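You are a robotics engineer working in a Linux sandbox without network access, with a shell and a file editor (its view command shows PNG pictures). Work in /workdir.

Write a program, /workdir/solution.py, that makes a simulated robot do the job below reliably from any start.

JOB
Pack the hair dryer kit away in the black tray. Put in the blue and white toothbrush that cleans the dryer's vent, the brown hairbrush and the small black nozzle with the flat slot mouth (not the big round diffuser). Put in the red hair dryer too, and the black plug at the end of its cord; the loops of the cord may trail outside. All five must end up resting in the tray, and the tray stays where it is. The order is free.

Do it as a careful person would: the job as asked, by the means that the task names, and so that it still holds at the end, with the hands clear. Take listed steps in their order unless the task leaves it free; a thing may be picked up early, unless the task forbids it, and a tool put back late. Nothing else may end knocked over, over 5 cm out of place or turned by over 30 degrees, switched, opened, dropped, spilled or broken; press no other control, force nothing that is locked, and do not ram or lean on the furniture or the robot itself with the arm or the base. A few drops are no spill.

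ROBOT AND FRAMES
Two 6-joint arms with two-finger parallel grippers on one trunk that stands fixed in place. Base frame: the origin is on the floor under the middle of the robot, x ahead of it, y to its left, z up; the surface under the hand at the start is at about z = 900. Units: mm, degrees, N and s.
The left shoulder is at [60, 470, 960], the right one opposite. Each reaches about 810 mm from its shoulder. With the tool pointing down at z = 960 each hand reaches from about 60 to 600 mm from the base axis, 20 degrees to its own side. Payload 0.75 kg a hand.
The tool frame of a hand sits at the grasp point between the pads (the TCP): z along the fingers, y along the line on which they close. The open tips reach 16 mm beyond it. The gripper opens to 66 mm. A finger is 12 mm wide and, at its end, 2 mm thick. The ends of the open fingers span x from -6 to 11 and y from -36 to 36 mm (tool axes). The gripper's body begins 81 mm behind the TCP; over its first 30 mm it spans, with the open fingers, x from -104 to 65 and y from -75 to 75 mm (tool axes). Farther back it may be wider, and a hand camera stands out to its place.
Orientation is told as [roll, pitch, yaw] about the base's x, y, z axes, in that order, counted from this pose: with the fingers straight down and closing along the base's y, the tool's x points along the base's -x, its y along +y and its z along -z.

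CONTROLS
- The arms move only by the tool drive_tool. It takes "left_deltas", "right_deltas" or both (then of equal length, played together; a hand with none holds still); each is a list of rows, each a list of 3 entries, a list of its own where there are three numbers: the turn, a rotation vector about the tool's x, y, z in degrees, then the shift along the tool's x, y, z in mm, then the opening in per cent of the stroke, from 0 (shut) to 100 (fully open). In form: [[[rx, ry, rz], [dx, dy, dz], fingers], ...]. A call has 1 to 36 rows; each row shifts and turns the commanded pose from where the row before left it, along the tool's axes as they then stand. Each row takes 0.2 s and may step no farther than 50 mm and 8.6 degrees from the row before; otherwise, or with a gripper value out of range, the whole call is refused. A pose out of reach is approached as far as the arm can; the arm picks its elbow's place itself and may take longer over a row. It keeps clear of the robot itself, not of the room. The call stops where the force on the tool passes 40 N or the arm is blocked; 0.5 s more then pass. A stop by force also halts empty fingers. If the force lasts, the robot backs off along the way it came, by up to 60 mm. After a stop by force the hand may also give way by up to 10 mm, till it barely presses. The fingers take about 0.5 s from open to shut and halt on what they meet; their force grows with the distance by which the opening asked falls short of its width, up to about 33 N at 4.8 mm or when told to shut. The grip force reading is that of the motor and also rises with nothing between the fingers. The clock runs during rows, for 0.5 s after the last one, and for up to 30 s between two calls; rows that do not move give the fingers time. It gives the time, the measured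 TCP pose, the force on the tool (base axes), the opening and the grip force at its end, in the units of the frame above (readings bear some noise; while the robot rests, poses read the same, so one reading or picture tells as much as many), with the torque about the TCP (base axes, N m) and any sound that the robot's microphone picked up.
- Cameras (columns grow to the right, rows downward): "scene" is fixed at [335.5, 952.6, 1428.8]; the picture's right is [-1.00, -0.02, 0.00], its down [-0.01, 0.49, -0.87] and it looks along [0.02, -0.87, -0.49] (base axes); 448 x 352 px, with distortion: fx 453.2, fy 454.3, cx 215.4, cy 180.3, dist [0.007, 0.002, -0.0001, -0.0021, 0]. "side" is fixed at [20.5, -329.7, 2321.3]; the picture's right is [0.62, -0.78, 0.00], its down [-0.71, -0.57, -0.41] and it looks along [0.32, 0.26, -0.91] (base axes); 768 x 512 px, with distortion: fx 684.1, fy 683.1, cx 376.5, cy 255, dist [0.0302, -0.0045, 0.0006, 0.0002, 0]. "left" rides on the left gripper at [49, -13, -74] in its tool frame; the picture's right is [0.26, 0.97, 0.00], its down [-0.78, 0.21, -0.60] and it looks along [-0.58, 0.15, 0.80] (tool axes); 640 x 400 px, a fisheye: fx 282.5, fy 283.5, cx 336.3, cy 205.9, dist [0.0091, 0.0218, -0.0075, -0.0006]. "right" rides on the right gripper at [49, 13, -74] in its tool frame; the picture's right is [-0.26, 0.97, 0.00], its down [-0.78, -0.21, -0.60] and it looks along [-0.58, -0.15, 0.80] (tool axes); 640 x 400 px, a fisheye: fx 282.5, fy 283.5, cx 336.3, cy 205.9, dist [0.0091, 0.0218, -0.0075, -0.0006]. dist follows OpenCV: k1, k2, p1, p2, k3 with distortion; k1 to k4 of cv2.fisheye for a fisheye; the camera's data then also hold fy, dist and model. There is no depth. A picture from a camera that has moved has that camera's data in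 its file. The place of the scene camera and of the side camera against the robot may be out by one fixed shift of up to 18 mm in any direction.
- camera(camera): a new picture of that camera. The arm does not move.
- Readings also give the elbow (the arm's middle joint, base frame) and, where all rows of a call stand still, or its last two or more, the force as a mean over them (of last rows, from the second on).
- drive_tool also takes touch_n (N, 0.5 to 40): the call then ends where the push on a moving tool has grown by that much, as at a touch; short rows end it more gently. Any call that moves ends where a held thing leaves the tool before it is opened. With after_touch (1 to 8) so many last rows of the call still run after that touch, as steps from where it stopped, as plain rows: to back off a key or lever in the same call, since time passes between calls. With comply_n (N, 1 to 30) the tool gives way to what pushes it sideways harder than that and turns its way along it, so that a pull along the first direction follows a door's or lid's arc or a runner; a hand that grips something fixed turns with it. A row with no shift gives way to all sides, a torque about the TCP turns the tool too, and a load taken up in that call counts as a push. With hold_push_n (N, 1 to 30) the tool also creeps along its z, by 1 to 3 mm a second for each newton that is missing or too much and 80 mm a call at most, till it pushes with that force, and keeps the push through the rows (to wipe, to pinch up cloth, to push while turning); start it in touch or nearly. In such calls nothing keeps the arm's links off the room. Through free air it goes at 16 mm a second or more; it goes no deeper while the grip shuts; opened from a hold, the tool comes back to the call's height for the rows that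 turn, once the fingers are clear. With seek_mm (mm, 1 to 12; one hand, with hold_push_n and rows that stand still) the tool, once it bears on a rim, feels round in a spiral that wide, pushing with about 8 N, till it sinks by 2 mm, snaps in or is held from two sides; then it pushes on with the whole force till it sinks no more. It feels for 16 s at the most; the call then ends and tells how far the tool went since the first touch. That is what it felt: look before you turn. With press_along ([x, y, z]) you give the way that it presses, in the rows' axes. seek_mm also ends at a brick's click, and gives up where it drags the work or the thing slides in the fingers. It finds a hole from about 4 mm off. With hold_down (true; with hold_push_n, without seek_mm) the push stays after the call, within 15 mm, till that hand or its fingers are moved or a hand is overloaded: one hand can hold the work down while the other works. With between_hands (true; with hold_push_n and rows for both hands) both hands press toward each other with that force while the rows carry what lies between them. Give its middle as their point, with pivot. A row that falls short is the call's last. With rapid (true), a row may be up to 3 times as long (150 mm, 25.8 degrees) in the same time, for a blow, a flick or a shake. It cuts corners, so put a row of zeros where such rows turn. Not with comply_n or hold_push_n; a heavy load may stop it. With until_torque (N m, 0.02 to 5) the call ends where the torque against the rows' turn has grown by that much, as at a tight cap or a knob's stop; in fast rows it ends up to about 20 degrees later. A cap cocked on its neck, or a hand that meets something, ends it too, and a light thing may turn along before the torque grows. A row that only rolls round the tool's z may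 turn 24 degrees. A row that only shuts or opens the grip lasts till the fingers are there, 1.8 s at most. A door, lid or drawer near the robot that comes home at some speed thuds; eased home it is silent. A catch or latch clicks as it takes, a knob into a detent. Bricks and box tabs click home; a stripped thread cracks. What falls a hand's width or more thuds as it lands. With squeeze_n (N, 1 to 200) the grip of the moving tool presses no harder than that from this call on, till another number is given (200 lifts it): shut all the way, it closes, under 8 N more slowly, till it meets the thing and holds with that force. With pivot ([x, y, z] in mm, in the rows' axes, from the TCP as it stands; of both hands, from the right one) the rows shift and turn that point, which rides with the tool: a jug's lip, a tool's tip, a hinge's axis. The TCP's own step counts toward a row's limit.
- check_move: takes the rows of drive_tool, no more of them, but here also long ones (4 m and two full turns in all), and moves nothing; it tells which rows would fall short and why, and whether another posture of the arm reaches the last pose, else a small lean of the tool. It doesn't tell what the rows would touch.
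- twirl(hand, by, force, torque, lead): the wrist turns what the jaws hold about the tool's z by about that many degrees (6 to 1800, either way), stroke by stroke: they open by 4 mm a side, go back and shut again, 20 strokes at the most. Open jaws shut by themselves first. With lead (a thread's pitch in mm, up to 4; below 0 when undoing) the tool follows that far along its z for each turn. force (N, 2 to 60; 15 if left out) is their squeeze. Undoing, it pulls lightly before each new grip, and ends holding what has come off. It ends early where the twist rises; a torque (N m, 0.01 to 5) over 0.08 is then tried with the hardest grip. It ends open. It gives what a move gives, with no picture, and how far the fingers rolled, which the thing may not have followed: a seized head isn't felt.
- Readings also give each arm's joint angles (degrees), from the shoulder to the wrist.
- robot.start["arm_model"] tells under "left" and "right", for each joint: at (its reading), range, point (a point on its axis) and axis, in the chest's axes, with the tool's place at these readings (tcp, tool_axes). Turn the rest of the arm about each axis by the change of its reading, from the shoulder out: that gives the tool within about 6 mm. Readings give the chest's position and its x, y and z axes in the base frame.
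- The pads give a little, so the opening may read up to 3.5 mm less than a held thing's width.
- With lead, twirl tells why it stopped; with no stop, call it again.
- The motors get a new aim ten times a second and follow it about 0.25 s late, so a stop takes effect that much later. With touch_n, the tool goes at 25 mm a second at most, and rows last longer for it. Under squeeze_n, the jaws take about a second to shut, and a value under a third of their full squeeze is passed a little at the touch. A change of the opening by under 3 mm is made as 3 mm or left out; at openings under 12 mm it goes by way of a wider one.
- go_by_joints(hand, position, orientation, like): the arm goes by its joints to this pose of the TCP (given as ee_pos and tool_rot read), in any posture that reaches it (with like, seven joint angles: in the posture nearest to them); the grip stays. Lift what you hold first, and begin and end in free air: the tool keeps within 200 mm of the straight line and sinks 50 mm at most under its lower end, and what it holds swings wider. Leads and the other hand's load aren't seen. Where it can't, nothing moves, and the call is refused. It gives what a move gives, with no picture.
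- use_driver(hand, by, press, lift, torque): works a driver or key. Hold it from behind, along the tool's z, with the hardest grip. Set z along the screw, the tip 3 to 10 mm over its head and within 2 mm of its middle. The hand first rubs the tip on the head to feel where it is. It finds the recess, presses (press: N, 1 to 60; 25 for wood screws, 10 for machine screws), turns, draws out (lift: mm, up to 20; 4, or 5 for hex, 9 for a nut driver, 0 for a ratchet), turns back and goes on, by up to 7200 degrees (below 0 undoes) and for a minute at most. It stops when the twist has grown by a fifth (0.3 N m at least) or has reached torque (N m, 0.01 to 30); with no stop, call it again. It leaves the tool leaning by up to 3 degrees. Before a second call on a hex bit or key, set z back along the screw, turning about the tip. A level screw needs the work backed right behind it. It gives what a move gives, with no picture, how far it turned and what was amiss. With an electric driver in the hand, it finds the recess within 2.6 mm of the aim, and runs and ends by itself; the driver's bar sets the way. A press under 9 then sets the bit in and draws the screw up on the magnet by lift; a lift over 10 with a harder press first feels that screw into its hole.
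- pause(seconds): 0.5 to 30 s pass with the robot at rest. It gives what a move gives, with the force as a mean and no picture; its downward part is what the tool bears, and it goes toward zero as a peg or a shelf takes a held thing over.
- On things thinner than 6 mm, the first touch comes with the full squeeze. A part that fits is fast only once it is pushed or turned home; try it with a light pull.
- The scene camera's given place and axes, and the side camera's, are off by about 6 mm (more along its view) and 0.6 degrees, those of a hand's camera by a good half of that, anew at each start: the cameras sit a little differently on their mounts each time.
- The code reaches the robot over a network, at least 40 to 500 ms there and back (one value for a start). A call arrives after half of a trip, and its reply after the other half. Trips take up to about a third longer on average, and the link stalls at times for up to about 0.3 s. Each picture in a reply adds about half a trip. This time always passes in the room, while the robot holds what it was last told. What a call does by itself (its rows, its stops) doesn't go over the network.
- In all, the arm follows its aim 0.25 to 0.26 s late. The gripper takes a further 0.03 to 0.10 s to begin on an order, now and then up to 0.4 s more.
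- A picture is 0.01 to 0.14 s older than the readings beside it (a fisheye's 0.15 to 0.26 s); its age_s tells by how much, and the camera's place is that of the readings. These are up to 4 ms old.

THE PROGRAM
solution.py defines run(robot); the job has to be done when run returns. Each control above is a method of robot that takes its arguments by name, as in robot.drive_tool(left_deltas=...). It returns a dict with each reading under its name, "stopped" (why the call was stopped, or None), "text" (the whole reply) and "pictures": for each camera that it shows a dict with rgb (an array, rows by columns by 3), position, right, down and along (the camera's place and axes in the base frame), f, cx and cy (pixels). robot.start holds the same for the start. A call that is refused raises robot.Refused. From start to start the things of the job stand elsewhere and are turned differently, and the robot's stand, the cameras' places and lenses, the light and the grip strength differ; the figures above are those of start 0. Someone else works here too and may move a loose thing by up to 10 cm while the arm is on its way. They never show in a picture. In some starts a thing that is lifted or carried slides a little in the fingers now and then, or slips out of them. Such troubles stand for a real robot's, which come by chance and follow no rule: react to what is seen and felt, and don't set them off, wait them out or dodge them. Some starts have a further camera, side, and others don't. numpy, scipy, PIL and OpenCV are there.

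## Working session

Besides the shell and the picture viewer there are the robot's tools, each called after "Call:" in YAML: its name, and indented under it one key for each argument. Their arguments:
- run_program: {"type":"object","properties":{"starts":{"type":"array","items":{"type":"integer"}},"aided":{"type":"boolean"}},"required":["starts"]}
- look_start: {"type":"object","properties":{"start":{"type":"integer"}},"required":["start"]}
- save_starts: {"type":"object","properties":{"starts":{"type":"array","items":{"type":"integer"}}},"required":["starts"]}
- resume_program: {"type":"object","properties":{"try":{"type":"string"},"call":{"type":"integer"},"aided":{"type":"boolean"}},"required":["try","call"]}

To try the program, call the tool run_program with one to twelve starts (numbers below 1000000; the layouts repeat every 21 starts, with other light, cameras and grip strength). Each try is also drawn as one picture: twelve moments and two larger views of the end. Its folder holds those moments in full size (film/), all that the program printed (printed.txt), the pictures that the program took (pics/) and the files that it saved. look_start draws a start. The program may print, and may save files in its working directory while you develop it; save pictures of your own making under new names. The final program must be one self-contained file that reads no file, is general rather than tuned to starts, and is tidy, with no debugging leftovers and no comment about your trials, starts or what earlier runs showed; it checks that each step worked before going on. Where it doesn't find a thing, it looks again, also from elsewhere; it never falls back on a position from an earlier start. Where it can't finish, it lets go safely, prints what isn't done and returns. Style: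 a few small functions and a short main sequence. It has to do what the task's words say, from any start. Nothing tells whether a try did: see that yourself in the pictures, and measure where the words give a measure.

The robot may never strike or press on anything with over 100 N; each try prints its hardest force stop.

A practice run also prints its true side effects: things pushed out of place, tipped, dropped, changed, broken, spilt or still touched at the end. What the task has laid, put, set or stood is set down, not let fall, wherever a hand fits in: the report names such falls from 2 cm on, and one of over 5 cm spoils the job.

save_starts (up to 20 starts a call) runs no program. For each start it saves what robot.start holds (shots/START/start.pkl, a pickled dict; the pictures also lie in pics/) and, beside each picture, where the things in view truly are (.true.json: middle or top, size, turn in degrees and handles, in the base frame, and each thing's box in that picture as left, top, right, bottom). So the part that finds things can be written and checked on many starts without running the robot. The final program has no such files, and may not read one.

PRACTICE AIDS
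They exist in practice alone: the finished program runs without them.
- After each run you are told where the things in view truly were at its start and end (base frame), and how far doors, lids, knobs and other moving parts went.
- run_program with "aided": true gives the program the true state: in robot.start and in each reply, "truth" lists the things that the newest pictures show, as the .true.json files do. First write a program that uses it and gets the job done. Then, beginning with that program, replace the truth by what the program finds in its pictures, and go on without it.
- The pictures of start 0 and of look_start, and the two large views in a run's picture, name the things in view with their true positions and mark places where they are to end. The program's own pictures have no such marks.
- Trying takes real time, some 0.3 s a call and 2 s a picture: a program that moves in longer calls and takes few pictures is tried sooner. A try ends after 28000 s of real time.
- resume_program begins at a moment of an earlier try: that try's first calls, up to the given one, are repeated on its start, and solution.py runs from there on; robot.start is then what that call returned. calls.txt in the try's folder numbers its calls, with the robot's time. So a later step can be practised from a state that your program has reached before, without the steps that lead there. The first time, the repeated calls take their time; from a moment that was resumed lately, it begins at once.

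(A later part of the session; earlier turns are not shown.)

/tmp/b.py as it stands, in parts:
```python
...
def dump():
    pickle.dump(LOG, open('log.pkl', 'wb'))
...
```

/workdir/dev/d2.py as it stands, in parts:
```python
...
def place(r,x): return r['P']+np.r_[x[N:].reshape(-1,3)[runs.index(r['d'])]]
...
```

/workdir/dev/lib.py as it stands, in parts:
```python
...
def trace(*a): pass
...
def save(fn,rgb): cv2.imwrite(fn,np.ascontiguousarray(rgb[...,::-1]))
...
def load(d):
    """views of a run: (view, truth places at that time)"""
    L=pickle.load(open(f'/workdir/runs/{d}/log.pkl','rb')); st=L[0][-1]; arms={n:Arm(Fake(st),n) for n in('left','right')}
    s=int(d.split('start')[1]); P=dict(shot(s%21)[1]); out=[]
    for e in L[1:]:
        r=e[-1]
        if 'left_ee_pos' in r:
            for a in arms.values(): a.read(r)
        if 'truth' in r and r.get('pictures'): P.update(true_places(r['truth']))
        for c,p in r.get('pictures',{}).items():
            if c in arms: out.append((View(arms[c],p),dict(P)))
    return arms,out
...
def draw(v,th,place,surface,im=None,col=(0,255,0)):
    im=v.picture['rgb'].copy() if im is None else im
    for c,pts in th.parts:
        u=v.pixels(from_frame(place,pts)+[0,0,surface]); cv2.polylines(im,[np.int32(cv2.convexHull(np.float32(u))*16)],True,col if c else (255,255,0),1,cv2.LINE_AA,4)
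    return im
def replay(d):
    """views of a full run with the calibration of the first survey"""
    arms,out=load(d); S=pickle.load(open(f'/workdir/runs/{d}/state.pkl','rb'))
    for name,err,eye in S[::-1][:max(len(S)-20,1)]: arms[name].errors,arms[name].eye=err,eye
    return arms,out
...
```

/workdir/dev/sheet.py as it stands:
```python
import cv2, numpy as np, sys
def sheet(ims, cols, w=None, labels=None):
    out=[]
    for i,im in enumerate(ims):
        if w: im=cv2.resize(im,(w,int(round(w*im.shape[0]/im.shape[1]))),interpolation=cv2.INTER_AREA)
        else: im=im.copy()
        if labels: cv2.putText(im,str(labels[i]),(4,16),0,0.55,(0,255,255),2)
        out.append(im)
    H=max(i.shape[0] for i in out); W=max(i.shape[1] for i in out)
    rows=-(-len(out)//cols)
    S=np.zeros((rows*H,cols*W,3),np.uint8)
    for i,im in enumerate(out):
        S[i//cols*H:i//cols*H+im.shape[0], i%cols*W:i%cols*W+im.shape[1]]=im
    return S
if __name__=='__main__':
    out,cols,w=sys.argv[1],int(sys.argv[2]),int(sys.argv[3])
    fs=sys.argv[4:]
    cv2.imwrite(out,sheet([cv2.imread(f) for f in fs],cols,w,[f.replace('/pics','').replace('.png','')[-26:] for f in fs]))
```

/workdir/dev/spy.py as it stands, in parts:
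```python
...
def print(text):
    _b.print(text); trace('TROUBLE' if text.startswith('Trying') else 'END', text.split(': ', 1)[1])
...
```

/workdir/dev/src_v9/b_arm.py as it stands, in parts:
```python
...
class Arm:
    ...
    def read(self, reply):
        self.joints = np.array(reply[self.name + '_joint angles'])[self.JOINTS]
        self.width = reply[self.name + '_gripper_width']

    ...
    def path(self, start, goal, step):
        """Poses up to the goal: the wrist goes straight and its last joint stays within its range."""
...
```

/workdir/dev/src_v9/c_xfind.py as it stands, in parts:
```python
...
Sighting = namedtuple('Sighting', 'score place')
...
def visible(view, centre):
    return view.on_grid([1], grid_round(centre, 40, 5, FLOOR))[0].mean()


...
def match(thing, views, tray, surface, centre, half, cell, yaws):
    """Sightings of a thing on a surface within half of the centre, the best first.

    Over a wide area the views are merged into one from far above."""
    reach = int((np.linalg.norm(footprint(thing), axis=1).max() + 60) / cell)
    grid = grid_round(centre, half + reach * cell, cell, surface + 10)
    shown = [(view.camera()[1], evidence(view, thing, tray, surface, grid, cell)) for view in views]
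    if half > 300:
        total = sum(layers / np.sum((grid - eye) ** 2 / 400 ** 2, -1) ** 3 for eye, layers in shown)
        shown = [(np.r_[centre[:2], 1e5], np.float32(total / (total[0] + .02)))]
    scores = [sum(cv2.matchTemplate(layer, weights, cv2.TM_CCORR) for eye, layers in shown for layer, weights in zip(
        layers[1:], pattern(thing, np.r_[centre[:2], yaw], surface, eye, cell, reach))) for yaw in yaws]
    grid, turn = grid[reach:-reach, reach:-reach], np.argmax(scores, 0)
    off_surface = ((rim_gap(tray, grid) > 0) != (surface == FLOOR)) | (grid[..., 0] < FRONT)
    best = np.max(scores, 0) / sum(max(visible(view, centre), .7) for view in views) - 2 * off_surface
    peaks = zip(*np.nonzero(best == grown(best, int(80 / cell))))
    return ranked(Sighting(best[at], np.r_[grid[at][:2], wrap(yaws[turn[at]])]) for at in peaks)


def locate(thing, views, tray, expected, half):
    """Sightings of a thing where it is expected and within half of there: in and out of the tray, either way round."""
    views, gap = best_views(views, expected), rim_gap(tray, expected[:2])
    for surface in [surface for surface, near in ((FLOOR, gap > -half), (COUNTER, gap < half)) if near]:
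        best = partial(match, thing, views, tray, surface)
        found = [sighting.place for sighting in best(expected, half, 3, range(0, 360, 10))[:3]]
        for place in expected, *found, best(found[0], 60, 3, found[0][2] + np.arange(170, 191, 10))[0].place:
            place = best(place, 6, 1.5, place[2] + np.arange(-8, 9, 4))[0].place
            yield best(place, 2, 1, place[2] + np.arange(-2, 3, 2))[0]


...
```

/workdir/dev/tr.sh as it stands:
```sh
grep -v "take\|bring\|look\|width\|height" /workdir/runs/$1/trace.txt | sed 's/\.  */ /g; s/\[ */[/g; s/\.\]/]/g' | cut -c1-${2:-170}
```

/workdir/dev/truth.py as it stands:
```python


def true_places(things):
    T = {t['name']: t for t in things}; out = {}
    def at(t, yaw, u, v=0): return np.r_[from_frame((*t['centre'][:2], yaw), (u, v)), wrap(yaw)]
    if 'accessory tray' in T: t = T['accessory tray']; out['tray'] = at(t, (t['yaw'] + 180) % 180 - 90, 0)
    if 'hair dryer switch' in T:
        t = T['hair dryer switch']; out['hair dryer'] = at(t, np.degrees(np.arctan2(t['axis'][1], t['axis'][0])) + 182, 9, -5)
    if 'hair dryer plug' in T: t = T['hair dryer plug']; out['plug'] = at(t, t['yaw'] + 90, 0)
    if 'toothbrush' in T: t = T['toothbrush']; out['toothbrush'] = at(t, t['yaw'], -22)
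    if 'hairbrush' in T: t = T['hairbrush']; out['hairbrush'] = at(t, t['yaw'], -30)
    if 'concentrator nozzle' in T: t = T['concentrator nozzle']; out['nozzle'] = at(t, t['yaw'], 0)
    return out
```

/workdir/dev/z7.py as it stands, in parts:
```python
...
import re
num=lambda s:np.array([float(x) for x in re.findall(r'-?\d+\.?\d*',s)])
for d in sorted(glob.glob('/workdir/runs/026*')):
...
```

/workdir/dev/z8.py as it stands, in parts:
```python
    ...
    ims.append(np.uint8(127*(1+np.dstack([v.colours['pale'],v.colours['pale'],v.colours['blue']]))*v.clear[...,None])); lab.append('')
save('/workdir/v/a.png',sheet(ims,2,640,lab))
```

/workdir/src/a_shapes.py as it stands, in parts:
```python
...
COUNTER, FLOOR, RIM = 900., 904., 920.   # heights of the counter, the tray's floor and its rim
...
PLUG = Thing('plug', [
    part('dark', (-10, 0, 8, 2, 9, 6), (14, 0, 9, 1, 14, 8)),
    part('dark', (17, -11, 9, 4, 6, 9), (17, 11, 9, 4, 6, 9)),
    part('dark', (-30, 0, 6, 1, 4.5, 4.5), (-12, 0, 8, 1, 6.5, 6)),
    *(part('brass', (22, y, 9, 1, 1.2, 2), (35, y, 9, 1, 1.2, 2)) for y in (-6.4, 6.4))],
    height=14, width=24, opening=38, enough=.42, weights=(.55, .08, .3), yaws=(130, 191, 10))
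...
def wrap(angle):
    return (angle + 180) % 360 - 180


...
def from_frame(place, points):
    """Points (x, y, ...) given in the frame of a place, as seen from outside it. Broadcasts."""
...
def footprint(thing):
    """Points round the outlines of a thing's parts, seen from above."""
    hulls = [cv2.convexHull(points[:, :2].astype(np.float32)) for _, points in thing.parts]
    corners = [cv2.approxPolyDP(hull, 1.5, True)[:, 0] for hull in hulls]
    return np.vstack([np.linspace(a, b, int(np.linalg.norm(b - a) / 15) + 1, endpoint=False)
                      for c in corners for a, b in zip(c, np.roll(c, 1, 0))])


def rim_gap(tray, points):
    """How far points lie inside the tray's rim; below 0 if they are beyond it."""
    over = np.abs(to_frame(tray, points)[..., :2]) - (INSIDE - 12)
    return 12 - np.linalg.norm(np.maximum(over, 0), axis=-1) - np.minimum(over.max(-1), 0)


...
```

```bash
cd /workdir; ls runs | tail -30; bash dev/tr.sh 026_start275 | head -60; cat dev/build.sh; cat dev/spy.py
```

```text
024_start219
024_start220
024_start221
024_start222
024_start223
024_start224
025_start235
025_start236
025_start240
025_start241
025_start243
025_start244
025_start246
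025_start248
025_start256
025_start257
025_start262
025_start265
026_start273
026_start274
026_start275
026_start277
026_start280
026_start281
026_start284
026_start287
026_start289
026_start291
026_start292
026_start293
survey [467.2  34.7   0.8] 2612 TRUE [470 30 0] [-0.6  0.5 -0.1 -0.6  3 -3.4 -0.1 -0.3  0.2] [52.1 -14.3 -73.5] [1.7  0.3  0.1 -2.9 -0.7 -3.6  0.1 -0 0.1] [43 11.8 -69.2]
   note hair dryer [628 -406 -62] TRUE [620 -411 -59] | 0.77 [628 -406 -62] 0.77 [628 -405 -62] 0.40 [648 -520 96]
   note hairbrush [459 462 -56] TRUE [471 455 -56] | 0.84 [459 462 -56] 0.84 [460 462 -56] 0.33 [440 490 128]
   note toothbrush [514 232 4] TRUE [522 227 3] | 0.93 [514 232 4] 0.93 [514 232 4] 0.67 [526 232 -178]
   note nozzle [337 235 -18] TRUE [342 232 -19] | 0.83 [337 235 -18] 0.83 [336 236 -18] 0.83 [336 236 -18]
   note plug [378 -136 -176] TRUE [376 -140 -178] | 1.04 [378 -136 -176] 1.00 [378 -137 -178] 1.00 [378 -137 -178]
PLAN plug right 7.9 grasp [0 14.9 180 5 0 ] goal [358.3 -46.8 170.8] [-110 -80 170.8]
   note plug [377 -138 -178] TRUE [376 -140 -178] | 0.90 [377 -138 -178] 0.90 [377 -138 -178] 0.69 [320 -141 4]
   note plug [377 -138 -176] TRUE [376 -140 -178] | 0.93 [377 -138 -176] 0.93 [377 -138 -176] 0.34 [425 -186 -170]
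   tray [468.9  38.5   0.1] 959 TRUE [472 34 -1]
   note plug [296 -68 -4] TRUE [355 -74 177] | 0.89 [296 -68 -4] 0.89 [296 -68 -4] 0.77 [354 -70 -180]
PLAN plug right 11.7 grasp [0 3 0 0 24] aside -40
   note plug [355 -73 176] TRUE [355 -74 177] | 0.43 [355 -73 176] 0.29 [296 -70 -2] 0.21 [241 -121 70]
TROUBLE the plug is not where it was.
PLAN hair dryer right 15.1 grasp [0 23.5  0 25 4 ] goal [459 -1.5  60.1] [-10 -40 60.1]
   note hair dryer [628 -404 -58] TRUE [620 -411 -59] | 0.57 [628 -404 -58] 0.57 [628 -404 -58] 0.28 [716 -438 -162]
   note hair dryer [630 -408 -60] TRUE [620 -411 -59] | 0.46 [630 -408 -60] 0.46 [630 -408 -60] 0.23 [616 -374 102]
   tray [469.1  38.4  -0 ] 903 TRUE [472 34 -1]
   note hair dryer [461 -4 56] TRUE [464 -14 60] | 0.53 [461 -4 56] 0.53 [463 -9 60] 0.34 [560 73 -120]
   note plug [342 -47 -168] TRUE [343 -49 -166] | 0.54 [342 -47 -168] 0.34 [294 -73 46] 0.24 [366 -168 -172]
PLAN hairbrush left 12.0 grasp [0 18.9  0 5 0 ] goal [479.1 128.4 350 ] [10 90 350]
   note hairbrush [458 466 -56] TRUE [471 455 -56] | 0.79 [458 466 -56] 0.79 [458 466 -56] 0.31 [441 492 124]
   note hairbrush [406 442 -60] TRUE [416 432 -61] | 0.48 [406 442 -60] 0.26 [400 450 132] 0.17 [565 458 152]
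TROUBLE the hairbrush is not where it was.
PLAN hairbrush left 12.0 grasp [0 18.9  0 5 0 ] goal [479.1 128.4 350 ] [10 90 350]
   note hairbrush [405 442 -60] TRUE [416 432 -61] | 0.81 [405 442 -60] 0.81 [405 442 -60] 0.31 [390 469 120]
   note hairbrush [404 444 -60] TRUE [416 432 -61] | 0.79 [404 444 -60] 0.79 [404 444 -60] 0.29 [398 454 132]
   swing hairbrush 0 lean 5.0 view 42 true 3 z 957.0 tcp 955.3
   swing hairbrush 0 lean 5.0 view 43 true 2 z 956.0 tcp 953.6
   swing hairbrush 0 lean 5.0 view 44 true 3 z 955.0 tcp 953.5
   swing hairbrush 0 lean 5.0 view 45 true 3 z 956.0 tcp 954.3
   swing hairbrush 0 lean 5.0 view 46 true 3 z 955.0 tcp 953.1
   swing hairbrush 0 lean 5.0 view 47 true 3 z 956.0 tcp 953.5
   swing hairbrush 0 lean 5.0 view 48 true 3 z 955.0 tcp 953.0
   swing hairbrush 0 lean 5.0 view 49 true 3 z 956.0 tcp 953.9
   swing hairbrush 2 lean 5.0 view 50 true 3 z 955.0 tcp 952.9
   swing hairbrush 2 lean 5.0 view 51 true 3 z 955.0 tcp 953.5
   swing hairbrush 2 lean 5.0 view 52 true 3 z 956.0 tcp 953.3
   swing hairbrush 2 lean 5.0 view 53 true 3 z 955.0 tcp 953.0
   swing hairbrush 2 lean 5.0 view 54 true 3 z 956.0 tcp 953.9
   swing hairbrush 2 lean 5.0 view 55 true 3 z 955.0 tcp 953.7
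   tray [469.1  39.3   0.2] 948 TRUE [472 34 -1]
   note hair dryer [459 -10 58] TRUE [464 -14 60] | 0.38 [459 -10 58] 0.38 [462 -11 60] 0.20 [537 87 -116]
   note hairbrush [478 127 -10] TRUE [488 119 -10] | 0.75 [478 127 -10] 0.75 [478 127 -10] 0.31 [453 131 170]
   note plug [341 -46 -166] TRUE [343 -49 -166] | 0.61 [341 -46 -166] 0.59 [342 -46 -164] 0.24 [416 -118 88]
PLAN toothbrush left 10.9 grasp [0 14 0 0 0] goal [348.9  88.8 300.2] [-120 50 300.2]
   note toothbrush [513 233 4] TRUE [522 227 3] | 0.97 [513 233 4] 0.97 [513 233 4] 0.68 [497 232 -178]
   note toothbrush [510 233 4] TRUE [522 227 3] | 1.00 [510 233 4] 1.00 [510 233 4] 0.70 [496 233 -178]
   swing toothbrush 0 lean 0.0 view 65 true 2 z 947.0 tcp 951.7
   swing toothbrush 0 lean 0.0 view 66 true 1 z 946.0 tcp 951.0
   swing toothbrush 0 lean 0.0 view 67 true 2 z 949.0 tcp 954.0
   swing toothbrush 0 lean 0.0 view 68 true 2 z 946.0 tcp 951.6
   swing toothbrush 0 lean 0.0 view 69 true 2 z 947.0 tcp 952.7
   swing toothbrush 0 lean 0.0 view 70 true 2 z 947.0 tcp 952.8
   swing toothbrush 2 lean 0.0 view 71 true 2 z 946.0 tcp 952.0
   swing toothbrush 2 lean 0.0 view 72 true 2 z 946.0 tcp 952.1
   swing toothbrush 0 lean 0.0 view 73 true 2 z 946.0 tcp 952.3
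   swing toothbrush 0 lean 0.0 view 74 true 2 z 947.0 tcp 953.0
   swing toothbrush 0 lean 0.0 view 75 true 2 z 949.0 tcp 955.1
   swing toothbrush 0 lean 0.0 view 76 true 2 z 946.0 tcp 952.4
cd /workdir; cat src/[a-f]_*.py dev/truth.py dev/spy.py > solution.py; python -m pyflakes solution.py 2>/dev/null; python -c "import ast;ast.parse(open('solution.py').read())"; wc -l solution.py


import pickle as _pickle, builtins as _b
_STATE, _LOG, _TRUE = [], [], {}
np.set_printoptions(suppress=True, linewidth=200)
_F = open('trace.txt', 'w')
def trace(*a):
    _b.print(*[np.round(x, 1) if isinstance(x, (np.ndarray, float, np.floating)) else x for x in a], file=_F, flush=True)
def print(text):
    _b.print(text); trace('TROUBLE' if text.startswith('Trying') else 'END', text.split(': ', 1)[1])
def truth(thing):
    return 'TRUE ' + str(np.round(_TRUE.get(thing.name if thing else 'tray', 0)))
def _wrap(owner, name):
    def deco(f):
        old = owner[name] if isinstance(owner, dict) else getattr(owner, name)
        new = lambda *a, **k: f(old, *a, **k)
        owner.__setitem__(name, new) if isinstance(owner, dict) else setattr(owner, name, new)
    return deco
_G = globals()
@_wrap(_G, 'look')
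def _(old, arm):
    v = old(arm); _STATE.append((arm.name, arm.errors, arm.eye))
    if len(_STATE) > 20: trace('   look', len(_STATE) - 1, 'call', len(_LOG) - 1, arm.name, arm.pose)
    return v
@_wrap(Scene, 'note')
def _(old, self, thing, sightings):
    sightings = list(sightings); old(self, thing, sightings)
    trace('   note', thing.name, np.round(self.where.get(thing, 0)), truth(thing), '|', *[f'{s.score:.2f} {np.round(s.place)}' for s in ranked(sightings)[:3]])
_FITS = []
@_wrap(_G, 'fit_tray')
def _(old, views, *a):
    r = old(views, *a); _FITS.append(r)
    if len(views) > 10: trace('survey', r[1], r[0], truth(None), *[x for arm in {v.arm: 0 for v in views} for x in (arm.errors, arm.eye)])
    return r
@_wrap(Scene, 'follow_tray')
def _(old, self, views):
    try: old(self, views)
    finally: n, t = max(_FITS[-3:], key=first); trace('   tray', t, n, truth(None))
@_wrap(_G, 'aim')
def _(old, scene, plan):
    trace('PLAN', plan.thing.name, plan.arm.name, plan.cost, 'grasp', plan.grasp, *(('goal', plan.goal, to_frame(scene.tray, plan.goal)) if isinstance(plan, Plan) else ('aside', plan.aside)))
    return old(scene, plan)
@_wrap(_G, 'take')
def _(old, arm, thing, pose):
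    try: old(arm, thing, pose)
    finally: trace('   take', arm.pose - pose); trace('   width', arm.width)
@_wrap(_G, 'bring')
def _(old, plan, relief):
    c = route(plan, plan.arm.pose, relief)[1]; trace('   height', c[0][2] - plan.arm.pose[2], len(c)); old(plan, relief)
@_wrap(_G, 'carry')
def _(old, arm, thing, pose, step):
    try: old(arm, thing, pose, step)
    finally: trace('   bring', pose[:3], arm.pose - pose, arm.width)
@_wrap(_G, 'swing')
def _(old, thing, lean, before, now):
    angle = old(thing, lean, before, now); t = [t for t in _LOG[-1][-1].get('truth', []) if t['name'] == thing.name]
    trace('   swing', thing.name, angle, 'lean', lean, 'view', len(_STATE) - 1, *(('true', t[0]['tilt'], 'z', t[0]['centre'][2], 'tcp', now.arm.pose[2]) if t else ()))
    return angle
class _Spy:
    def __init__(s, robot):
        s._r = robot; s.start = robot.start; s.Refused = robot.Refused; _LOG.append(('start', {}, robot.start))
    def __getattr__(s, name):
        def call(**kw):
            rep = getattr(s._r, name)(**kw); _LOG.append((name, kw, rep))
            if rep.get('pictures') and 'truth' in rep: _TRUE.update(true_places(rep['truth']))
            return rep
        return call
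_run = run
def run(robot):
    try: _run(_Spy(robot))
    except Exception:
        import traceback; trace(traceback.format_exc()); raise
    finally: _pickle.dump(_LOG, open('log.pkl', 'wb')); _pickle.dump(_STATE, open('state.pkl', 'wb'))
```

```bash
cd /workdir; export OMP_NUM_THREADS=1; grep -n -B3 -A3 "note plug \[296" runs/026_start275/trace.txt; grep -n -B2 "note plug" runs/026_start292/trace.txt | head -30
```

```text
27-   look 26 call 101 right [ 428.   -94.5 1086.    29.7   24.8    0.1]
28-   tray [468.9  38.5   0.1] 959 TRUE [472.  34.  -1.]
29-   look 27 call 104 right [ 346.3  -64.7 1028.2   54.7   10.1   -0.5]
30:   note plug [296. -68.  -4.] TRUE [355. -74. 177.] | 0.89 [296. -68.  -4.] 0.89 [296. -68.  -4.] 0.77 [ 354.  -70. -180.]
31-PLAN plug right 11.7 grasp [ 0.  3.  0.  0. 24.] aside -40
32-   look 28 call 107 right [ 293.5 -120.7 1024.4   -4.    -0.2   24.2]
33-   note plug [355. -73. 176.] TRUE [355. -74. 177.] | 0.43 [355. -73. 176.] 0.29 [296. -70.  -2.] 0.21 [ 241. -121.   70.]
4-   note toothbrush [ 544.  280. -164.] TRUE [ 535.  280. -164.] | 0.87 [ 544.  280. -164.] 0.87 [ 544.  280. -164.] 0.65 [555. 283.  16.]
5-   note nozzle [292. 236.  22.] TRUE [ 292.  237. -157.] | 0.87 [292. 236.  22.] 0.87 [292. 236.  22.] 0.48 [296. 233.   0.]
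6:   note plug [ 376. -142. -178.] TRUE [ 376. -140. -178.] | 1.01 [ 376. -142. -178.] 0.93 [ 376. -142. -178.] 0.93 [ 376. -142. -178.]
7-PLAN plug right 5.8 grasp [  0.   14.9 180.    5.    0. ] goal [358.3 -51.8 159.5] [-110.   -80.   159.5]
8-   look 20 call 67 right [ 364.6 -144.5 1019.1    2.1    4.6   -1.3]
9:   note plug [ 376. -142. -178.] TRUE [ 376. -140. -178.] | 0.82 [ 376. -142. -178.] 0.82 [ 376. -142. -178.] 0.27 [ 420. -145.   -4.]
10-   look 21 call 70 right [ 368.6 -139.1  978.8    1.9    5.1   -0.1]
11:   note plug [ 376. -143. -178.] TRUE [ 376. -140. -178.] | 0.82 [ 376. -143. -178.] 0.82 [ 376. -142. -178.] 0.36 [ 418. -194. -166.]
--
28-   tray [469.   27.   -0.6] 974 TRUE [470.  30.   0.]
29-   look 27 call 104 right [ 345.1  -68.8 1026.8   54.5   10.3   -0.1]
30:   note plug [293. -76.  -4.] TRUE [352. -77. 176.] | 0.88 [293. -76.  -4.] 0.88 [293. -76.  -4.] 0.74 [351. -78. 178.]
31-PLAN plug right 12.1 grasp [ 0.  3.  0.  0. 24.] aside -42
32-   look 28 call 107 right [ 290.7 -127.7 1025.9   -4.     0.    23.9]
33:   note plug [352. -82. 172.] TRUE [352. -77. 176.] | 0.43 [352. -82. 172.] 0.30 [294. -74.  -8.] 0.22 [ 339. -161.  174.]
--
66-   note hair dryer [513.  -3.  76.] TRUE [515.  -3.  79.] | 0.53 [513.  -3.  76.] 0.52 [515.  -4.  76.] 0.33 [ 601.   93. -126.]
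67-   look 36 call 156 right [ 340.   -97.8 1026.5   52.9    9.8   -0. ]
68:   note plug [ 346.  -85. -178.] TRUE [ 346.  -84. -180.] | 0.77 [ 346.  -85. -178.] 0.74 [ 346.  -85. -178.] 0.52 [293. -85.  -2.]
--
159-   note hairbrush [409.   6. 130.] TRUE [409.   9. 131.] | 0.65 [409.   6. 130.] 0.65 [409.   6. 130.] 0.36 [427. -17. -54.]
160-   look 68 call 266 right [ 336.1 -104.4 1019.2   53.1    9.    -0.7]
161:   note plug [ 344.  -85. -178.] TRUE [ 345.  -84. -180.] | 0.71 [ 344.  -85. -178.] 0.64 [344. -89. 176.] 0.33 [293. -85.  -4.]
--
257-   note toothbrush [455. 117.  -0.] TRUE [458. 119.   0.] | 1.10 [455. 117.  -0.] 1.10 [455. 117.   0.] 0.73 [ 438.  116. -178.]
258-   look 101 call 381 right [ 335.7 -103.1 1020.4   53.3    9.5   -1.1]
259:   note plug [ 344.  -85. -178.] TRUE [ 345.  -84. -180.] | 0.67 [ 344.  -85. -178.] 0.61 [ 344.  -86. -180.] 0.26 [293. -82.  -8.]
--
296-   note nozzle [ 346.  -24. -152.] TRUE [349. -21.  28.] | 0.63 [ 346.  -24. -152.] 0.63 [ 346.  -24. -152.] 0.63 [ 345.  -24. -151.]
297-   look 110 call 436 right [ 331.7 -102.5 1023.8   53.7   10.2    0.1]
```

```bash
cd /workdir; export OMP_NUM_THREADS=1; cat > dev/z10.py <<'E'
exec(open('/workdir/dev/lib.py').read())
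ims=[]
for d,tray,pl in (('026_start275',[468.9,38.5,.1],[[296,-68,-4],[354,-70,180]]),('026_start292',[469,27,-.6],[[293,-76,-4],[351,-78,178]])):
    arms,out=replay(d); v,P=out[27]
    im=v.picture['rgb'].copy()
    draw(v,PLUG,np.array(pl[0],float),FLOOR,im,(255,0,0)); draw(v,PLUG,np.array(pl[1],float),FLOOR,im,(0,255,0))
    ims.append(np.hstack([v.picture['rgb'],im]))
    tray=np.array(tray)
    for s in locate(PLUG,[v],tray,np.array(pl[1],float),100): print(d,round(float(s.score),2),s.place,rim_gap(tray,s.place[:2]).round(1), rim_gap(tray,from_frame(s.place,footprint(PLUG))).min().round(1), rim_gap(tray,from_frame(s.place,footprint(PLUG))).max().round(1))
save('/workdir/v/a.png',np.vstack(ims))
E
python dev/z10.py
```

```text
026_start275 0.8 [ 354.  -70. -180.] 16.7 -0.3 33.7
026_start275 0.8 [ 354.  -70. -180.] 16.7 -0.3 33.7
026_start275 0.89 [296. -69.  -2.] 1.9 -28.4 23.3
026_start275 0.16 [417. -70.   8.] 16.6 2.1 35.8
026_start275 0.89 [296. -69.  -2.] 1.9 -28.4 23.3
026_start275 -1.97 [ 357.5  -78.  -170. ] 8.7 -11.0 22.5
026_start275 0.18 [288.5  20.  -86. ] -5.4 -21.2 12.7
026_start275 0.19 [414.5 -91.    4. ] -4.4 -20.2 13.7
026_start275 0.15 [ 406.  -170.5   -2. ] -83.9 -101.5 -67.5
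026_start275 0.18 [288.5  20.5  86. ] -5.4 -21.2 12.7
026_start292 0.73 [351. -78. 178.] 18.8 2.2 36.2
026_start292 0.76 [351.  -78.5 178. ] 18.3 1.7 35.7
026_start292 0.88 [294.  -75.5  -4. ] 1.1 -29.1 25.4
026_start292 0.17 [411. -88.   4.] 9.4 -6.2 27.7
026_start292 0.88 [294.  -75.5  -4. ] 1.1 -29.1 25.4
026_start292 -1.99 [ 344.  -86. -172.] 10.7 -8.7 25.0
026_start292 0.17 [ 389. -102.  174.] -4.8 -20.2 13.7
026_start292 0.18 [289.5   9.5 -86. ] -4.3 -19.9 14.0
026_start292 0.17 [ 412.  -181.5   36. ] -84.1 -105.6 -57.5
026_start292 0.19 [ 368. -102.    4.] -5.1 -20.6 13.3
```

View /workdir/v/a.png

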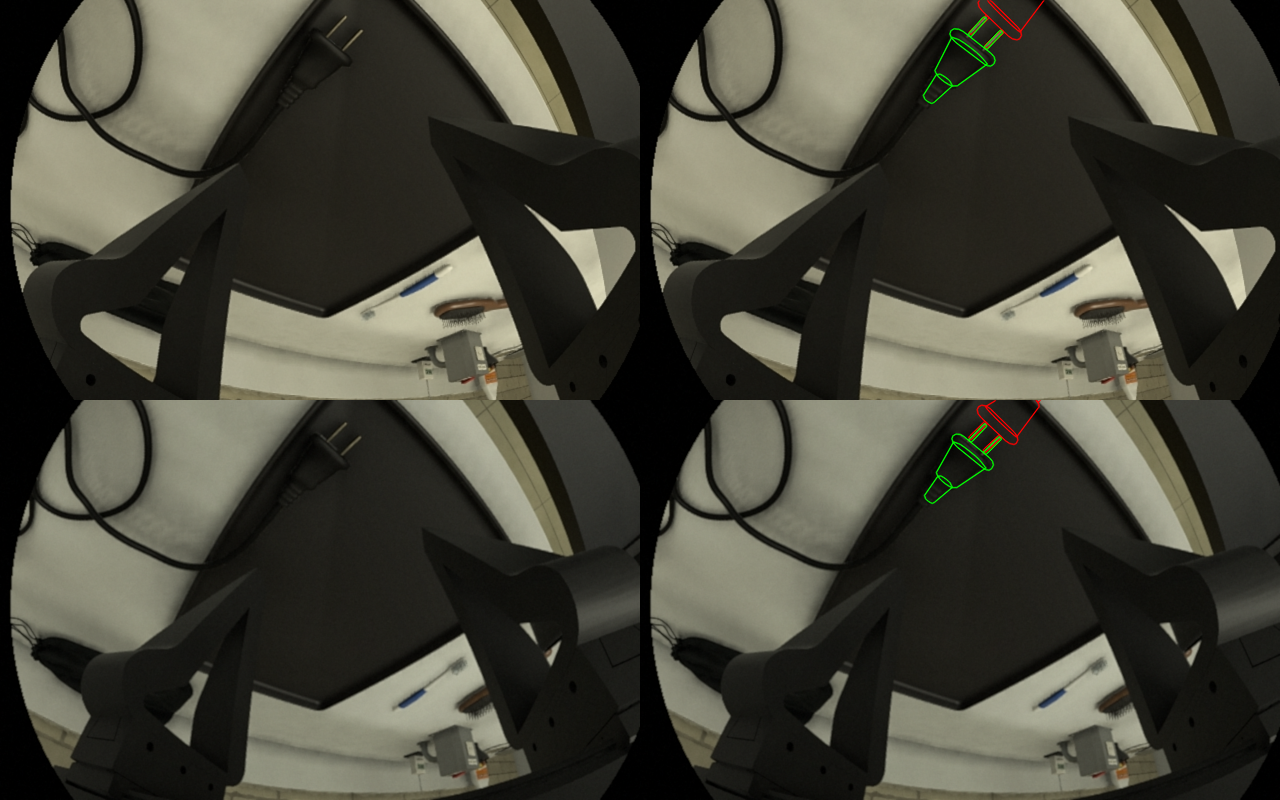

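```bash
cd /workdir; export OMP_NUM_THREADS=1; ls runs | cut -d_ -f1 | uniq -c | tail -12; cat > dev/z11.py <<'E'
exec(open('/workdir/dev/lib.py').read())
import re,os
def nums(s): return np.array([float(x) for x in re.findall(r'-?\d+\.?\d*',s)])
res=[]
rng=np.random.default_rng(1)
for p in sorted(sum((glob.glob(f'/workdir/runs/{g}') for g in sys.argv[2:]),[])):
    d=os.path.basename(p)
    if not os.path.exists(p+'/trace.txt') or not os.path.exists(p+'/log.pkl'): continue
    L=open(p+'/trace.txt').read().split('\n'); cases=[]; tray=None; idx=None
    for i,l in enumerate(L):
        if l.startswith('survey') or l.startswith('   tray'): tray=nums(l.split(']')[0].split('[')[1])
        if l.startswith('   look'): idx=int(l.split()[1])
        m=re.match(r'   note (plug|nozzle) ',l)
        if m and L[i-1].startswith('   look') and 'TRUE [' in l:
            cases.append((m.group(1),idx,tray,nums(l.split('TRUE')[1].split(']')[0])))
    if not cases: continue
    arms,out=replay(d)
    for name,idx,tray,true in cases:
        if name!='plug': continue
        v=out[idx][0]; exp=true+rng.uniform(-1,1,3)*[10,20,12]
        S=list(locate(PLUG,[v],tray,exp,100))
        res.append((d,idx,tray,true,exp,visible(v,exp),[(s.score,s.place,visible(v,s.place)) for s in S]))
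    print(d,len(cases),flush=True)
pickle.dump(res,open(sys.argv[1],'wb'))
E
(python dev/z11.py v/pl1.pkl '025*' '022*' > v/o1.txt 2>&1 &  python dev/z11.py v/pl2.pkl '026*' '023*' > v/o2.txt 2>&1; wait); tail -3 v/o1.txt v/o2.txt
```

```text
     12 015
     12 016
      1 017
      1 018
      1 019
     12 020
      3 021
     12 022
      2 023
     12 024
     12 025
     12 026tail: option used in invalid context -- 3
```

```bash
cd /workdir; export OMP_NUM_THREADS=1; tail -n3 v/o1.txt; tail -n3 v/o2.txt; cat > dev/z12.py <<'E'
exec(open('/workdir/dev/lib.py').read())
np.set_printoptions(precision=2)
R=pickle.load(open('v/pl1.pkl','rb'))+pickle.load(open('v/pl2.pkl','rb'))
print(len(R))
for nm,f in dict(A=lambda ve,vc:max(vc,.7),B=lambda ve,vc:max(vc,ve,.7),C=lambda ve,vc:1,D=lambda ve,vc:max(vc,.85)).items():
    rows=[]
    for d,idx,tray,true,exp,ve,S in R:
        S2=[(s*max(vc,.7)/f(ve,vc),p) for s,p,vc in S]
        ok=[s for s,p in S2 if np.linalg.norm((p-true)[:2])<16 and abs(wrap(p[2]-true[2]))<20]
        bad=[s for s,p in S2 if not(np.linalg.norm((p-true)[:2])<22 and abs(wrap(p[2]-true[2]))<35)]
        rows.append((max(ok,default=0),max(bad,default=0),rim_gap(tray,true[:2])>0,ve))
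    r=np.array(rows,float)
    for t in 0,1:
        q=r[r[:,2]==t]; print(nm,'tray' if t else 'counter',len(q),'true',np.sort(q[:,0])[:8],'margin',np.sort(q[:,0]-q[:,1])[:10],'bad',np.sort(q[:,1])[::-1][:5])
    if nm in'AB':
        for k in np.argsort(r[:,0]-r[:,1])[:6]: print('    ',R[k][:2],R[k][3],r[k])
E
python dev/z12.py
```

```text
022_start191 13
026_start291 12
026_start292 11
026_start293 10Traceback (most recent call last):
  File "/workdir/dev/z12.py", line 3, in <module>
    R=pickle.load(open('v/pl1.pkl','rb'))+pickle.load(open('v/pl2.pkl','rb'))
                  ~~~~^^^^^^^^^^^^^^^^^^
FileNotFoundError: [Errno 2] No such file or directory: 'v/pl1.pkl'
```

```bash
cd /workdir; cat v/o1.txt | tail -n 20; ls v/*.pkl; free -g; df -h /workdir | tail -n1
```

```text
022_start191 13
v/pl2.pkl
               total        used        free      shared  buff/cache   available
Mem:               3           0           2           0           1           3
Swap:              0           0           0
/dev/vda        252G   14G   68G  17% /
```

```bash
cd /workdir; export OMP_NUM_THREADS=1; sed -i 's/    arms,out=replay(d)/    out=None; arms,out=replay(d)/' dev/z11.py; timeout 560 python dev/z11.py v/pl1.pkl '025*' '022*' 2>&1 | tail -n 3; python dev/z12.py
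```

```text
025_start257 11
025_start262 12
025_start265 11
301
A counter 76 true [0.56 0.64 0.64 0.71 0.72 0.73 0.75 0.75] margin [0.16 0.18 0.18 0.18 0.18 0.18 0.19 0.2  0.2  0.2 ] bad [0.71 0.7  0.7  0.67 0.67]
A tray 225 true [-1.91 -1.91  0.    0.07  0.1   0.24  0.24  0.3 ] margin [-2.23 -2.23 -0.45 -0.31 -0.26 -0.14 -0.12 -0.07 -0.07 -0.06] bad [0.89 0.85 0.68 0.67 0.63]
     ('025_start246', 151) [ 382.   52. -172.] [-1.91  0.32  1.    0.98]
     ('025_start246', 121) [ 382.   52. -172.] [-1.91  0.32  1.    0.94]
     ('025_start248', 71) [422.  -2. 177.] [0.1  0.56 1.   0.96]
     ('026_start273', 95) [343.  16. 179.] [0.   0.31 1.   1.  ]
     ('025_start246', 172) [ 382.   52. -172.] [0.07 0.34 1.   1.  ]
     ('026_start275', 27) [355. -74. 177.] [0.75 0.89 1.   0.84]
B counter 76 true [0.56 0.64 0.64 0.7  0.72 0.73 0.75 0.75] margin [0.31 0.34 0.35 0.35 0.36 0.36 0.36 0.36 0.36 0.36] bad [0.57 0.56 0.56 0.51 0.5 ]
B tray 225 true [-1.91 -1.9   0.    0.07  0.1   0.24  0.24  0.3 ] margin [-2.15 -2.13 -0.3  -0.27 -0.2  -0.04 -0.03  0.01  0.02  0.03] bad [0.74 0.6  0.53 0.51 0.5 ]
     ('025_start246', 121) [ 382.   52. -172.] [-1.91  0.24  1.    0.94]
     ('025_start246', 151) [ 382.   52. -172.] [-1.9   0.23  1.    0.98]
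     ('025_start248', 71) [422.  -2. 177.] [0.1  0.41 1.   0.96]
     ('026_start273', 95) [343.  16. 179.] [0.   0.27 1.   1.  ]
     ('025_start246', 172) [ 382.   52. -172.] [0.07 0.27 1.   1.  ]
     ('026_start273', 104) [343.  16. 179.] [0.24 0.28 1.   0.96]
C counter 76 true [0.56 0.64 0.64 0.7  0.72 0.73 0.75 0.75] margin [0.31 0.33 0.35 0.36 0.36 0.36 0.36 0.36 0.36 0.37] bad [0.57 0.56 0.55 0.5  0.5 ]
C tray 225 true [-1.86 -1.82  0.    0.07  0.1   0.24  0.24  0.27] margin [-2.08 -2.05 -0.29 -0.27 -0.19 -0.03 -0.02  0.03  0.03  0.04] bad [0.62 0.59 0.53 0.51 0.5 ]
D counter 76 true [0.56 0.64 0.64 0.71 0.72 0.73 0.75 0.75] margin [0.28 0.29 0.29 0.29 0.29 0.3  0.3  0.3  0.3  0.31] bad [0.58 0.58 0.57 0.57 0.56]
D tray 225 true [-1.91 -1.91  0.    0.07  0.1   0.24  0.24  0.3 ] margin [-2.18 -2.18 -0.35 -0.31 -0.24 -0.07 -0.05 -0.02  0.01  0.03] bad [0.73 0.7  0.62 0.6  0.58]
```

```bash
cd /workdir; export OMP_NUM_THREADS=1; cat > dev/z13.py <<'E'
exec(open('/workdir/dev/lib.py').read())
np.set_printoptions(precision=2)
R=pickle.load(open('v/pl1.pkl','rb'))+pickle.load(open('v/pl2.pkl','rb'))
rows=[]
for d,idx,tray,true,exp,ve,S in R:
    ok=[(s,s*max(vc,.7),vc) for s,p,vc in S if np.linalg.norm((p-true)[:2])<16 and abs(wrap(p[2]-true[2]))<20]
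    bad=[(s,s*max(vc,.7),p) for s,p,vc in S if not(np.linalg.norm((p-true)[:2])<22 and abs(wrap(p[2]-true[2]))<35)]
    rows.append((max(ok,default=(0,0,0)),max(bad,key=first),d,idx,true))
for r in sorted(rows,key=lambda r:r[0][1])[:24]: print(np.array(r[0]),np.array(r[1][:2]),r[1][2],*r[2:])
E
python dev/z13.py; grep -n "note plug\|TROUBLE\|PLAN\|survey" runs/025_start248/trace.txt | cut -c1-170; grep -n "note plug\|TROUBLE\|PLAN\|survey" runs/026_start273/trace.txt | cut -c1-170
```

```text
[-1.91 -1.86  0.97] [0.32 0.22] [ 352.57   93.54 -132.  ] 025_start246 151 [ 382.   52. -172.]
[-1.91 -1.82  0.95] [0.32 0.22] [ 351.33   89.62 -132.  ] 025_start246 121 [ 382.   52. -172.]
[0 0 0] [0.31 0.27] [426.98  45.28 -72.  ] 026_start273 95 [343.  16. 179.]
[0.07 0.07 0.94] [0.34 0.26] [360.25 110.81  82.  ] 025_start246 172 [ 382.   52. -172.]
[0.1  0.1  0.94] [0.56 0.39] [ 370.95   50.56 -112.  ] 025_start248 71 [422.  -2. 177.]
[0.24 0.24 0.98] [0.31 0.22] [305.23  23.56 -36.  ] 026_start273 80 [343.  16. 179.]
[0.24 0.24 0.99] [0.31 0.27] [425.4   49.92 -74.  ] 026_start273 104 [343.  16. 179.]
[0.33 0.27 0.83] [0.23 0.23] [528.14 -70.34  42.  ] 025_start235 35 [438. -15. 179.]
[0.35 0.28 0.8 ] [0.24 0.21] [345.36 -26.36  90.  ] 025_start265 27 [405. -27. 178.]
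[0.36 0.29 0.81] [0.21 0.18] [269.83  20.82  90.  ] 026_start293 27 [ 322.   22. -175.]
[0.3 0.3 1. ] [0.36 0.27] [359.14 108.5   86.  ] 025_start246 142 [ 382.   52. -172.]
[0.31 0.31 1.  ] [0.24 0.24] [420.14 -61.53 118.  ] 026_start291 112 [ 336.   25. -165.]
[0.35 0.32 0.92] [0.3  0.21] [ 472.91 -109.76  -20.  ] 022_start198 43 [416. -15. 178.]
[0.34 0.33 0.97] [0.21 0.18] [496.54 -80.49  94.  ] 025_start235 105 [437.  -3. 178.]
[0.41 0.34 0.84] [0.25 0.22] [249.75   7.31 -90.  ] 022_start207 27 [335.  16. 172.]
[0.36 0.35 0.97] [0.27 0.2 ] [519.91 -11.29  42.  ] 025_start235 51 [436.  -5. 175.]
[0.36 0.35 0.99] [0.24 0.23] [491.34 -79.49  92.  ] 025_start256 43 [439.   2. 174.]
[0.37 0.36 0.97] [0.23 0.23] [462.48 -81.38  98.  ] 025_start235 59 [438.  -4. 174.]
[0.45 0.37 0.82] [0.22 0.19] [350.75 -17.17 -78.  ] 025_start257 27 [408. -22. 177.]
[0.43 0.37 0.87] [0.23 0.21] [400.59   4.94 -70.  ] 025_start256 35 [440.   2. 174.]
[0.38 0.38 1.  ] [0.29 0.27] [450.1  -62.33 114.  ] 026_start281 115 [ 371.   55. -180.]
[0.4  0.38 0.96] [0.22 0.22] [ 487.51 -118.28  114.  ] 025_start256 73 [439.   2. 174.]
[0.39 0.39 1.  ] [0.3 0.3] [546.79 144.01 166.  ] 026_start277 117 [437.  34. 169.]
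[0.4  0.39 0.99] [0.38 0.27] [354.05  18.9   96.  ] 022_start206 99 [423.  -2. 179.]
1:survey [523.7  86.7   0.6] 2384 TRUE [520.  80.   0.] [ 0.8  0.7 -0.3 -3.9  0.2  3.  -0.3 -0.1 -0.1] [ 47.9 -14.  -72. ] [ 0.1  0.1  0.1  0.9 -2.  -2.2 -0.1 -0.2  0.1] 
6:   note plug [ 434.  -84. -176.] TRUE [ 426.  -90. -178.] | 1.03 [ 434.  -84. -176.] 1.03 [ 434.  -84. -176.] 0.93 [ 433.  -85. -178.]
7:PLAN plug right 16.7 grasp [  0.   18.6 180.   25.    4. ] goal [424.4  15.7 190.6] [-100.   -70.   190.6]
9:   note plug [ 430.  -86. -178.] TRUE [ 426.  -90. -178.] | 0.78 [ 430.  -86. -178.] 0.78 [ 430.  -86. -178.] 0.58 [372. -90.   6.]
11:   note plug [ 430.  -86. -176.] TRUE [ 426.  -90. -178.] | 0.75 [ 430.  -86. -176.] 0.75 [ 430.  -86. -176.] 0.32 [ 478. -136. -166.]
30:   note plug [426.   9. 176.] TRUE [418.   6. 178.] | 0.52 [426.   9. 176.] 0.46 [ 425.   13. -177.] 0.37 [368.  16. -10.]
31:PLAN hair dryer right 31.0 grasp [ 0.  33.5  0.  40.  24. ] goal [514.6   3.   60.8] [-10.  -80.   60.8]
62:   note plug [429.   6. 170.] TRUE [423.   3. 171.] | 0.53 [429.   6. 170.] 0.52 [430.   6. 170.] 0.42 [374.  16. -10.]
63:PLAN hair dryer left 17.0 grasp [  0.   32.8   0.  -10.  -28. ] goal [533.8  63.1  80.8] [ 10.  -20.   80.8]
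87:   note plug [427.   6. 170.] TRUE [421.   2. 173.] | 0.43 [427.   6. 170.] 0.43 [427.   6. 170.] 0.40 [ 532. -116.  114.]
88:PLAN hairbrush left 14.3 grasp [ 8. 18.  0.  0.  0.] goal [393.   60.7  71. ] [-130.  -20.   71.]
168:   note plug [429.   3. 178.] TRUE [422.  -2. 177.] | 0.51 [ 366.   51. -102.] 0.42 [429.   3. 178.] 0.41 [363.  -8.  72.]
169:PLAN toothbrush left 19.2 grasp [  0.   17.4 180.   30.    0. ] goal [611.3 184.7 181.1] [ 90.  100.  181.1]
214:   note plug [429.   2. 178.] TRUE [420.  -3. 176.] | 0.47 [429.   2. 178.] 0.46 [429.   0. 176.] 0.38 [ 523. -103.  118.]
215:PLAN nozzle left 4.3 grasp [ 0.  20.8  0.  20.   0. ] goal [464.2  52.1 330.9] [-60.  -30.  330.9]
246:   note plug [428.  -1. 172.] TRUE [420.  -3. 176.] | 0.44 [428.  -1. 172.] 0.44 [428.  -1. 172.] 0.38 [ 524. -105.  118.]
1:survey [480.9 117.7  -1.4] 2467 TRUE [470. 130.   0.] [-0.   0.5 -0.6  3.  -4.1  1.2  0.2 -0.1 -0. ] [ 44.7 -14.8 -71.1] [-2.  -0.4  0.7  0.2  1.7 -2.4 -0.3 -0.   0.4] 
6:   note plug [ 385.  -50. -180.] TRUE [ 376.  -40. -178.] | 0.85 [ 385.  -50. -180.] 0.85 [ 385.  -50. -180.] 0.85 [ 385.  -50. -180.]
7:PLAN plug right 17.8 grasp [  0.   18.8 180.   30.    4. ] goal [359.   40.7 178.6] [-120.   -80.   178.6]
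9:   note plug [ 384.  -51. -180.] TRUE [ 376.  -40. -178.] | 0.77 [ 384.  -51. -180.] 0.77 [ 384.  -51. -180.] 0.47 [325. -52.   2.]
11:   note plug [ 383.  -51. -180.] TRUE [ 376.  -40. -178.] | 0.82 [ 383.  -51. -180.] 0.82 [ 383.  -51. -180.] 0.58 [325. -51.   0.]
29:   note plug [361.  35. 177.] TRUE [348.  44. 176.] | 0.43 [361.  35. 177.] 0.42 [ 360.   37. -180.] 0.31 [305.  44. -16.]
30:PLAN hair dryer right 17.8 grasp [ 0.  28.1  0.  35.  12. ] goal [458.9  17.9  73.3] [ -20.  -100.    73.3]
62:   note plug [353.  18. 170.] TRUE [342.  29. 173.] | 0.48 [353.  18. 170.] 0.25 [355.  29. 167.] 0.25 [ 488.  -36. -120.]
63:PLAN hair dryer left 7.8 grasp [  0.   29.1   0.   -5.  -20. ] goal [520.8  95.   83. ] [ 40. -20.  83.]
68:TROUBLE the hair dryer is not where it was.
69:PLAN hair dryer left 7.6 grasp [  0.   28.7   0.    0.  -20. ] goal [510.8  95.3  83. ] [ 30. -20.  83.]
72:TROUBLE the hair dryer is not where it was.
73:PLAN hair dryer left 14.6 grasp [  0.   30.8 180.   15.   20. ] goal [520.8  95.   83. ] [ 40. -20.  83.]
97:   note plug [354.   6. 178.] TRUE [343.  16. 179.] | 0.55 [354.   6. 178.] 0.29 [355.  16. 172.] 0.23 [406.  22.  18.]
98:PLAN hairbrush left 7.1 grasp [ 8.  22.1  0.  -5.   8. ] goal [430.4  99.2 118.7] [-50.  -20.  118.7]
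196:   note plug [355.   5. 174.] TRUE [343.  16. 179.] | 0.63 [355.   5. 174.] 0.63 [355.   5. 174.] 0.29 [428.  48. -72.]
197:PLAN toothbrush left 5.8 grasp [-25.   14.9   0.    5.    0. ] goal [493.5 208.   -1.3] [10.  90.  -1.3]
239:   note plug [354.   7. 178.] TRUE [343.  16. 179.] | 0.60 [354.   7. 178.] 0.59 [354.   6. 178.] 0.31 [427.  45. -72.]
240:PLAN nozzle left 4.4 grasp [  0.  19. 180.   0.   0.] goal [359.7  71.1 148.7] [-120.   -50.   148.7]
274:   note plug [354.   4. 174.] TRUE [343.  16. 179.] | 0.58 [354.   4. 174.] 0.57 [354.   4. 174.] 0.32 [425.  50. -74.]
```

```bash
cd /workdir; export OMP_NUM_THREADS=1; rm -rf dev/src_v10; cp -r src dev/src_v10; python - <<'E'
p='src/c_xfind.py'; s=open(p).read()
old="""    best = np.max(scores, 0) / sum(max(visible(view, centre), .7) for view in views) - 2 * off_surface
"""
new="""    best = np.max(scores, 0) - 9 * off_surface
"""
assert old in s; s=s.replace(old,new)
old='''    """Sightings of a thing where it is expected and within half of there: in and out of the tray, either way round."""
'''
new='''    """Sightings of a thing where it is expected and within half of there: in and out of the tray, either way round.

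    The scores make up for what is hidden, but nowhere for more than is hidden at the expected place."""
'''
assert old in s; s=s.replace(old,new)
old="""            yield best(place, 2, 1, place[2] + np.arange(-2, 3, 2))[0]
"""
new="""            score, place = best(place, 2, 1, place[2] + np.arange(-2, 3, 2))[0]
            yield Sighting(score / sum(max(visible(v, place), visible(v, expected), .7) for v in views), place)
"""
assert old in s; s=s.replace(old,new)
open(p,'w').write(s)
E
python dev/z10.py | sort -k2 -n -r | awk '$2>0.3'; awk 'length>120' src/*.py
```

```text
026_start275 0.8 [ 354.  -70. -180.] 16.7 -0.3 33.7
026_start275 0.8 [ 354.  -70. -180.] 16.7 -0.3 33.7
026_start292 0.76 [351.  -78.5 178. ] 18.3 1.7 35.7
026_start292 0.73 [351. -78. 178.] 18.8 2.2 36.2
026_start275 0.65 [296. -69.  -2.] 1.9 -28.4 23.3
026_start275 0.65 [296. -69.  -2.] 1.9 -28.4 23.3
026_start292 0.64 [294.  -75.5  -4. ] 1.1 -29.1 25.4
026_start292 0.64 [294.  -75.5  -4. ] 1.1 -29.1 25.4
```

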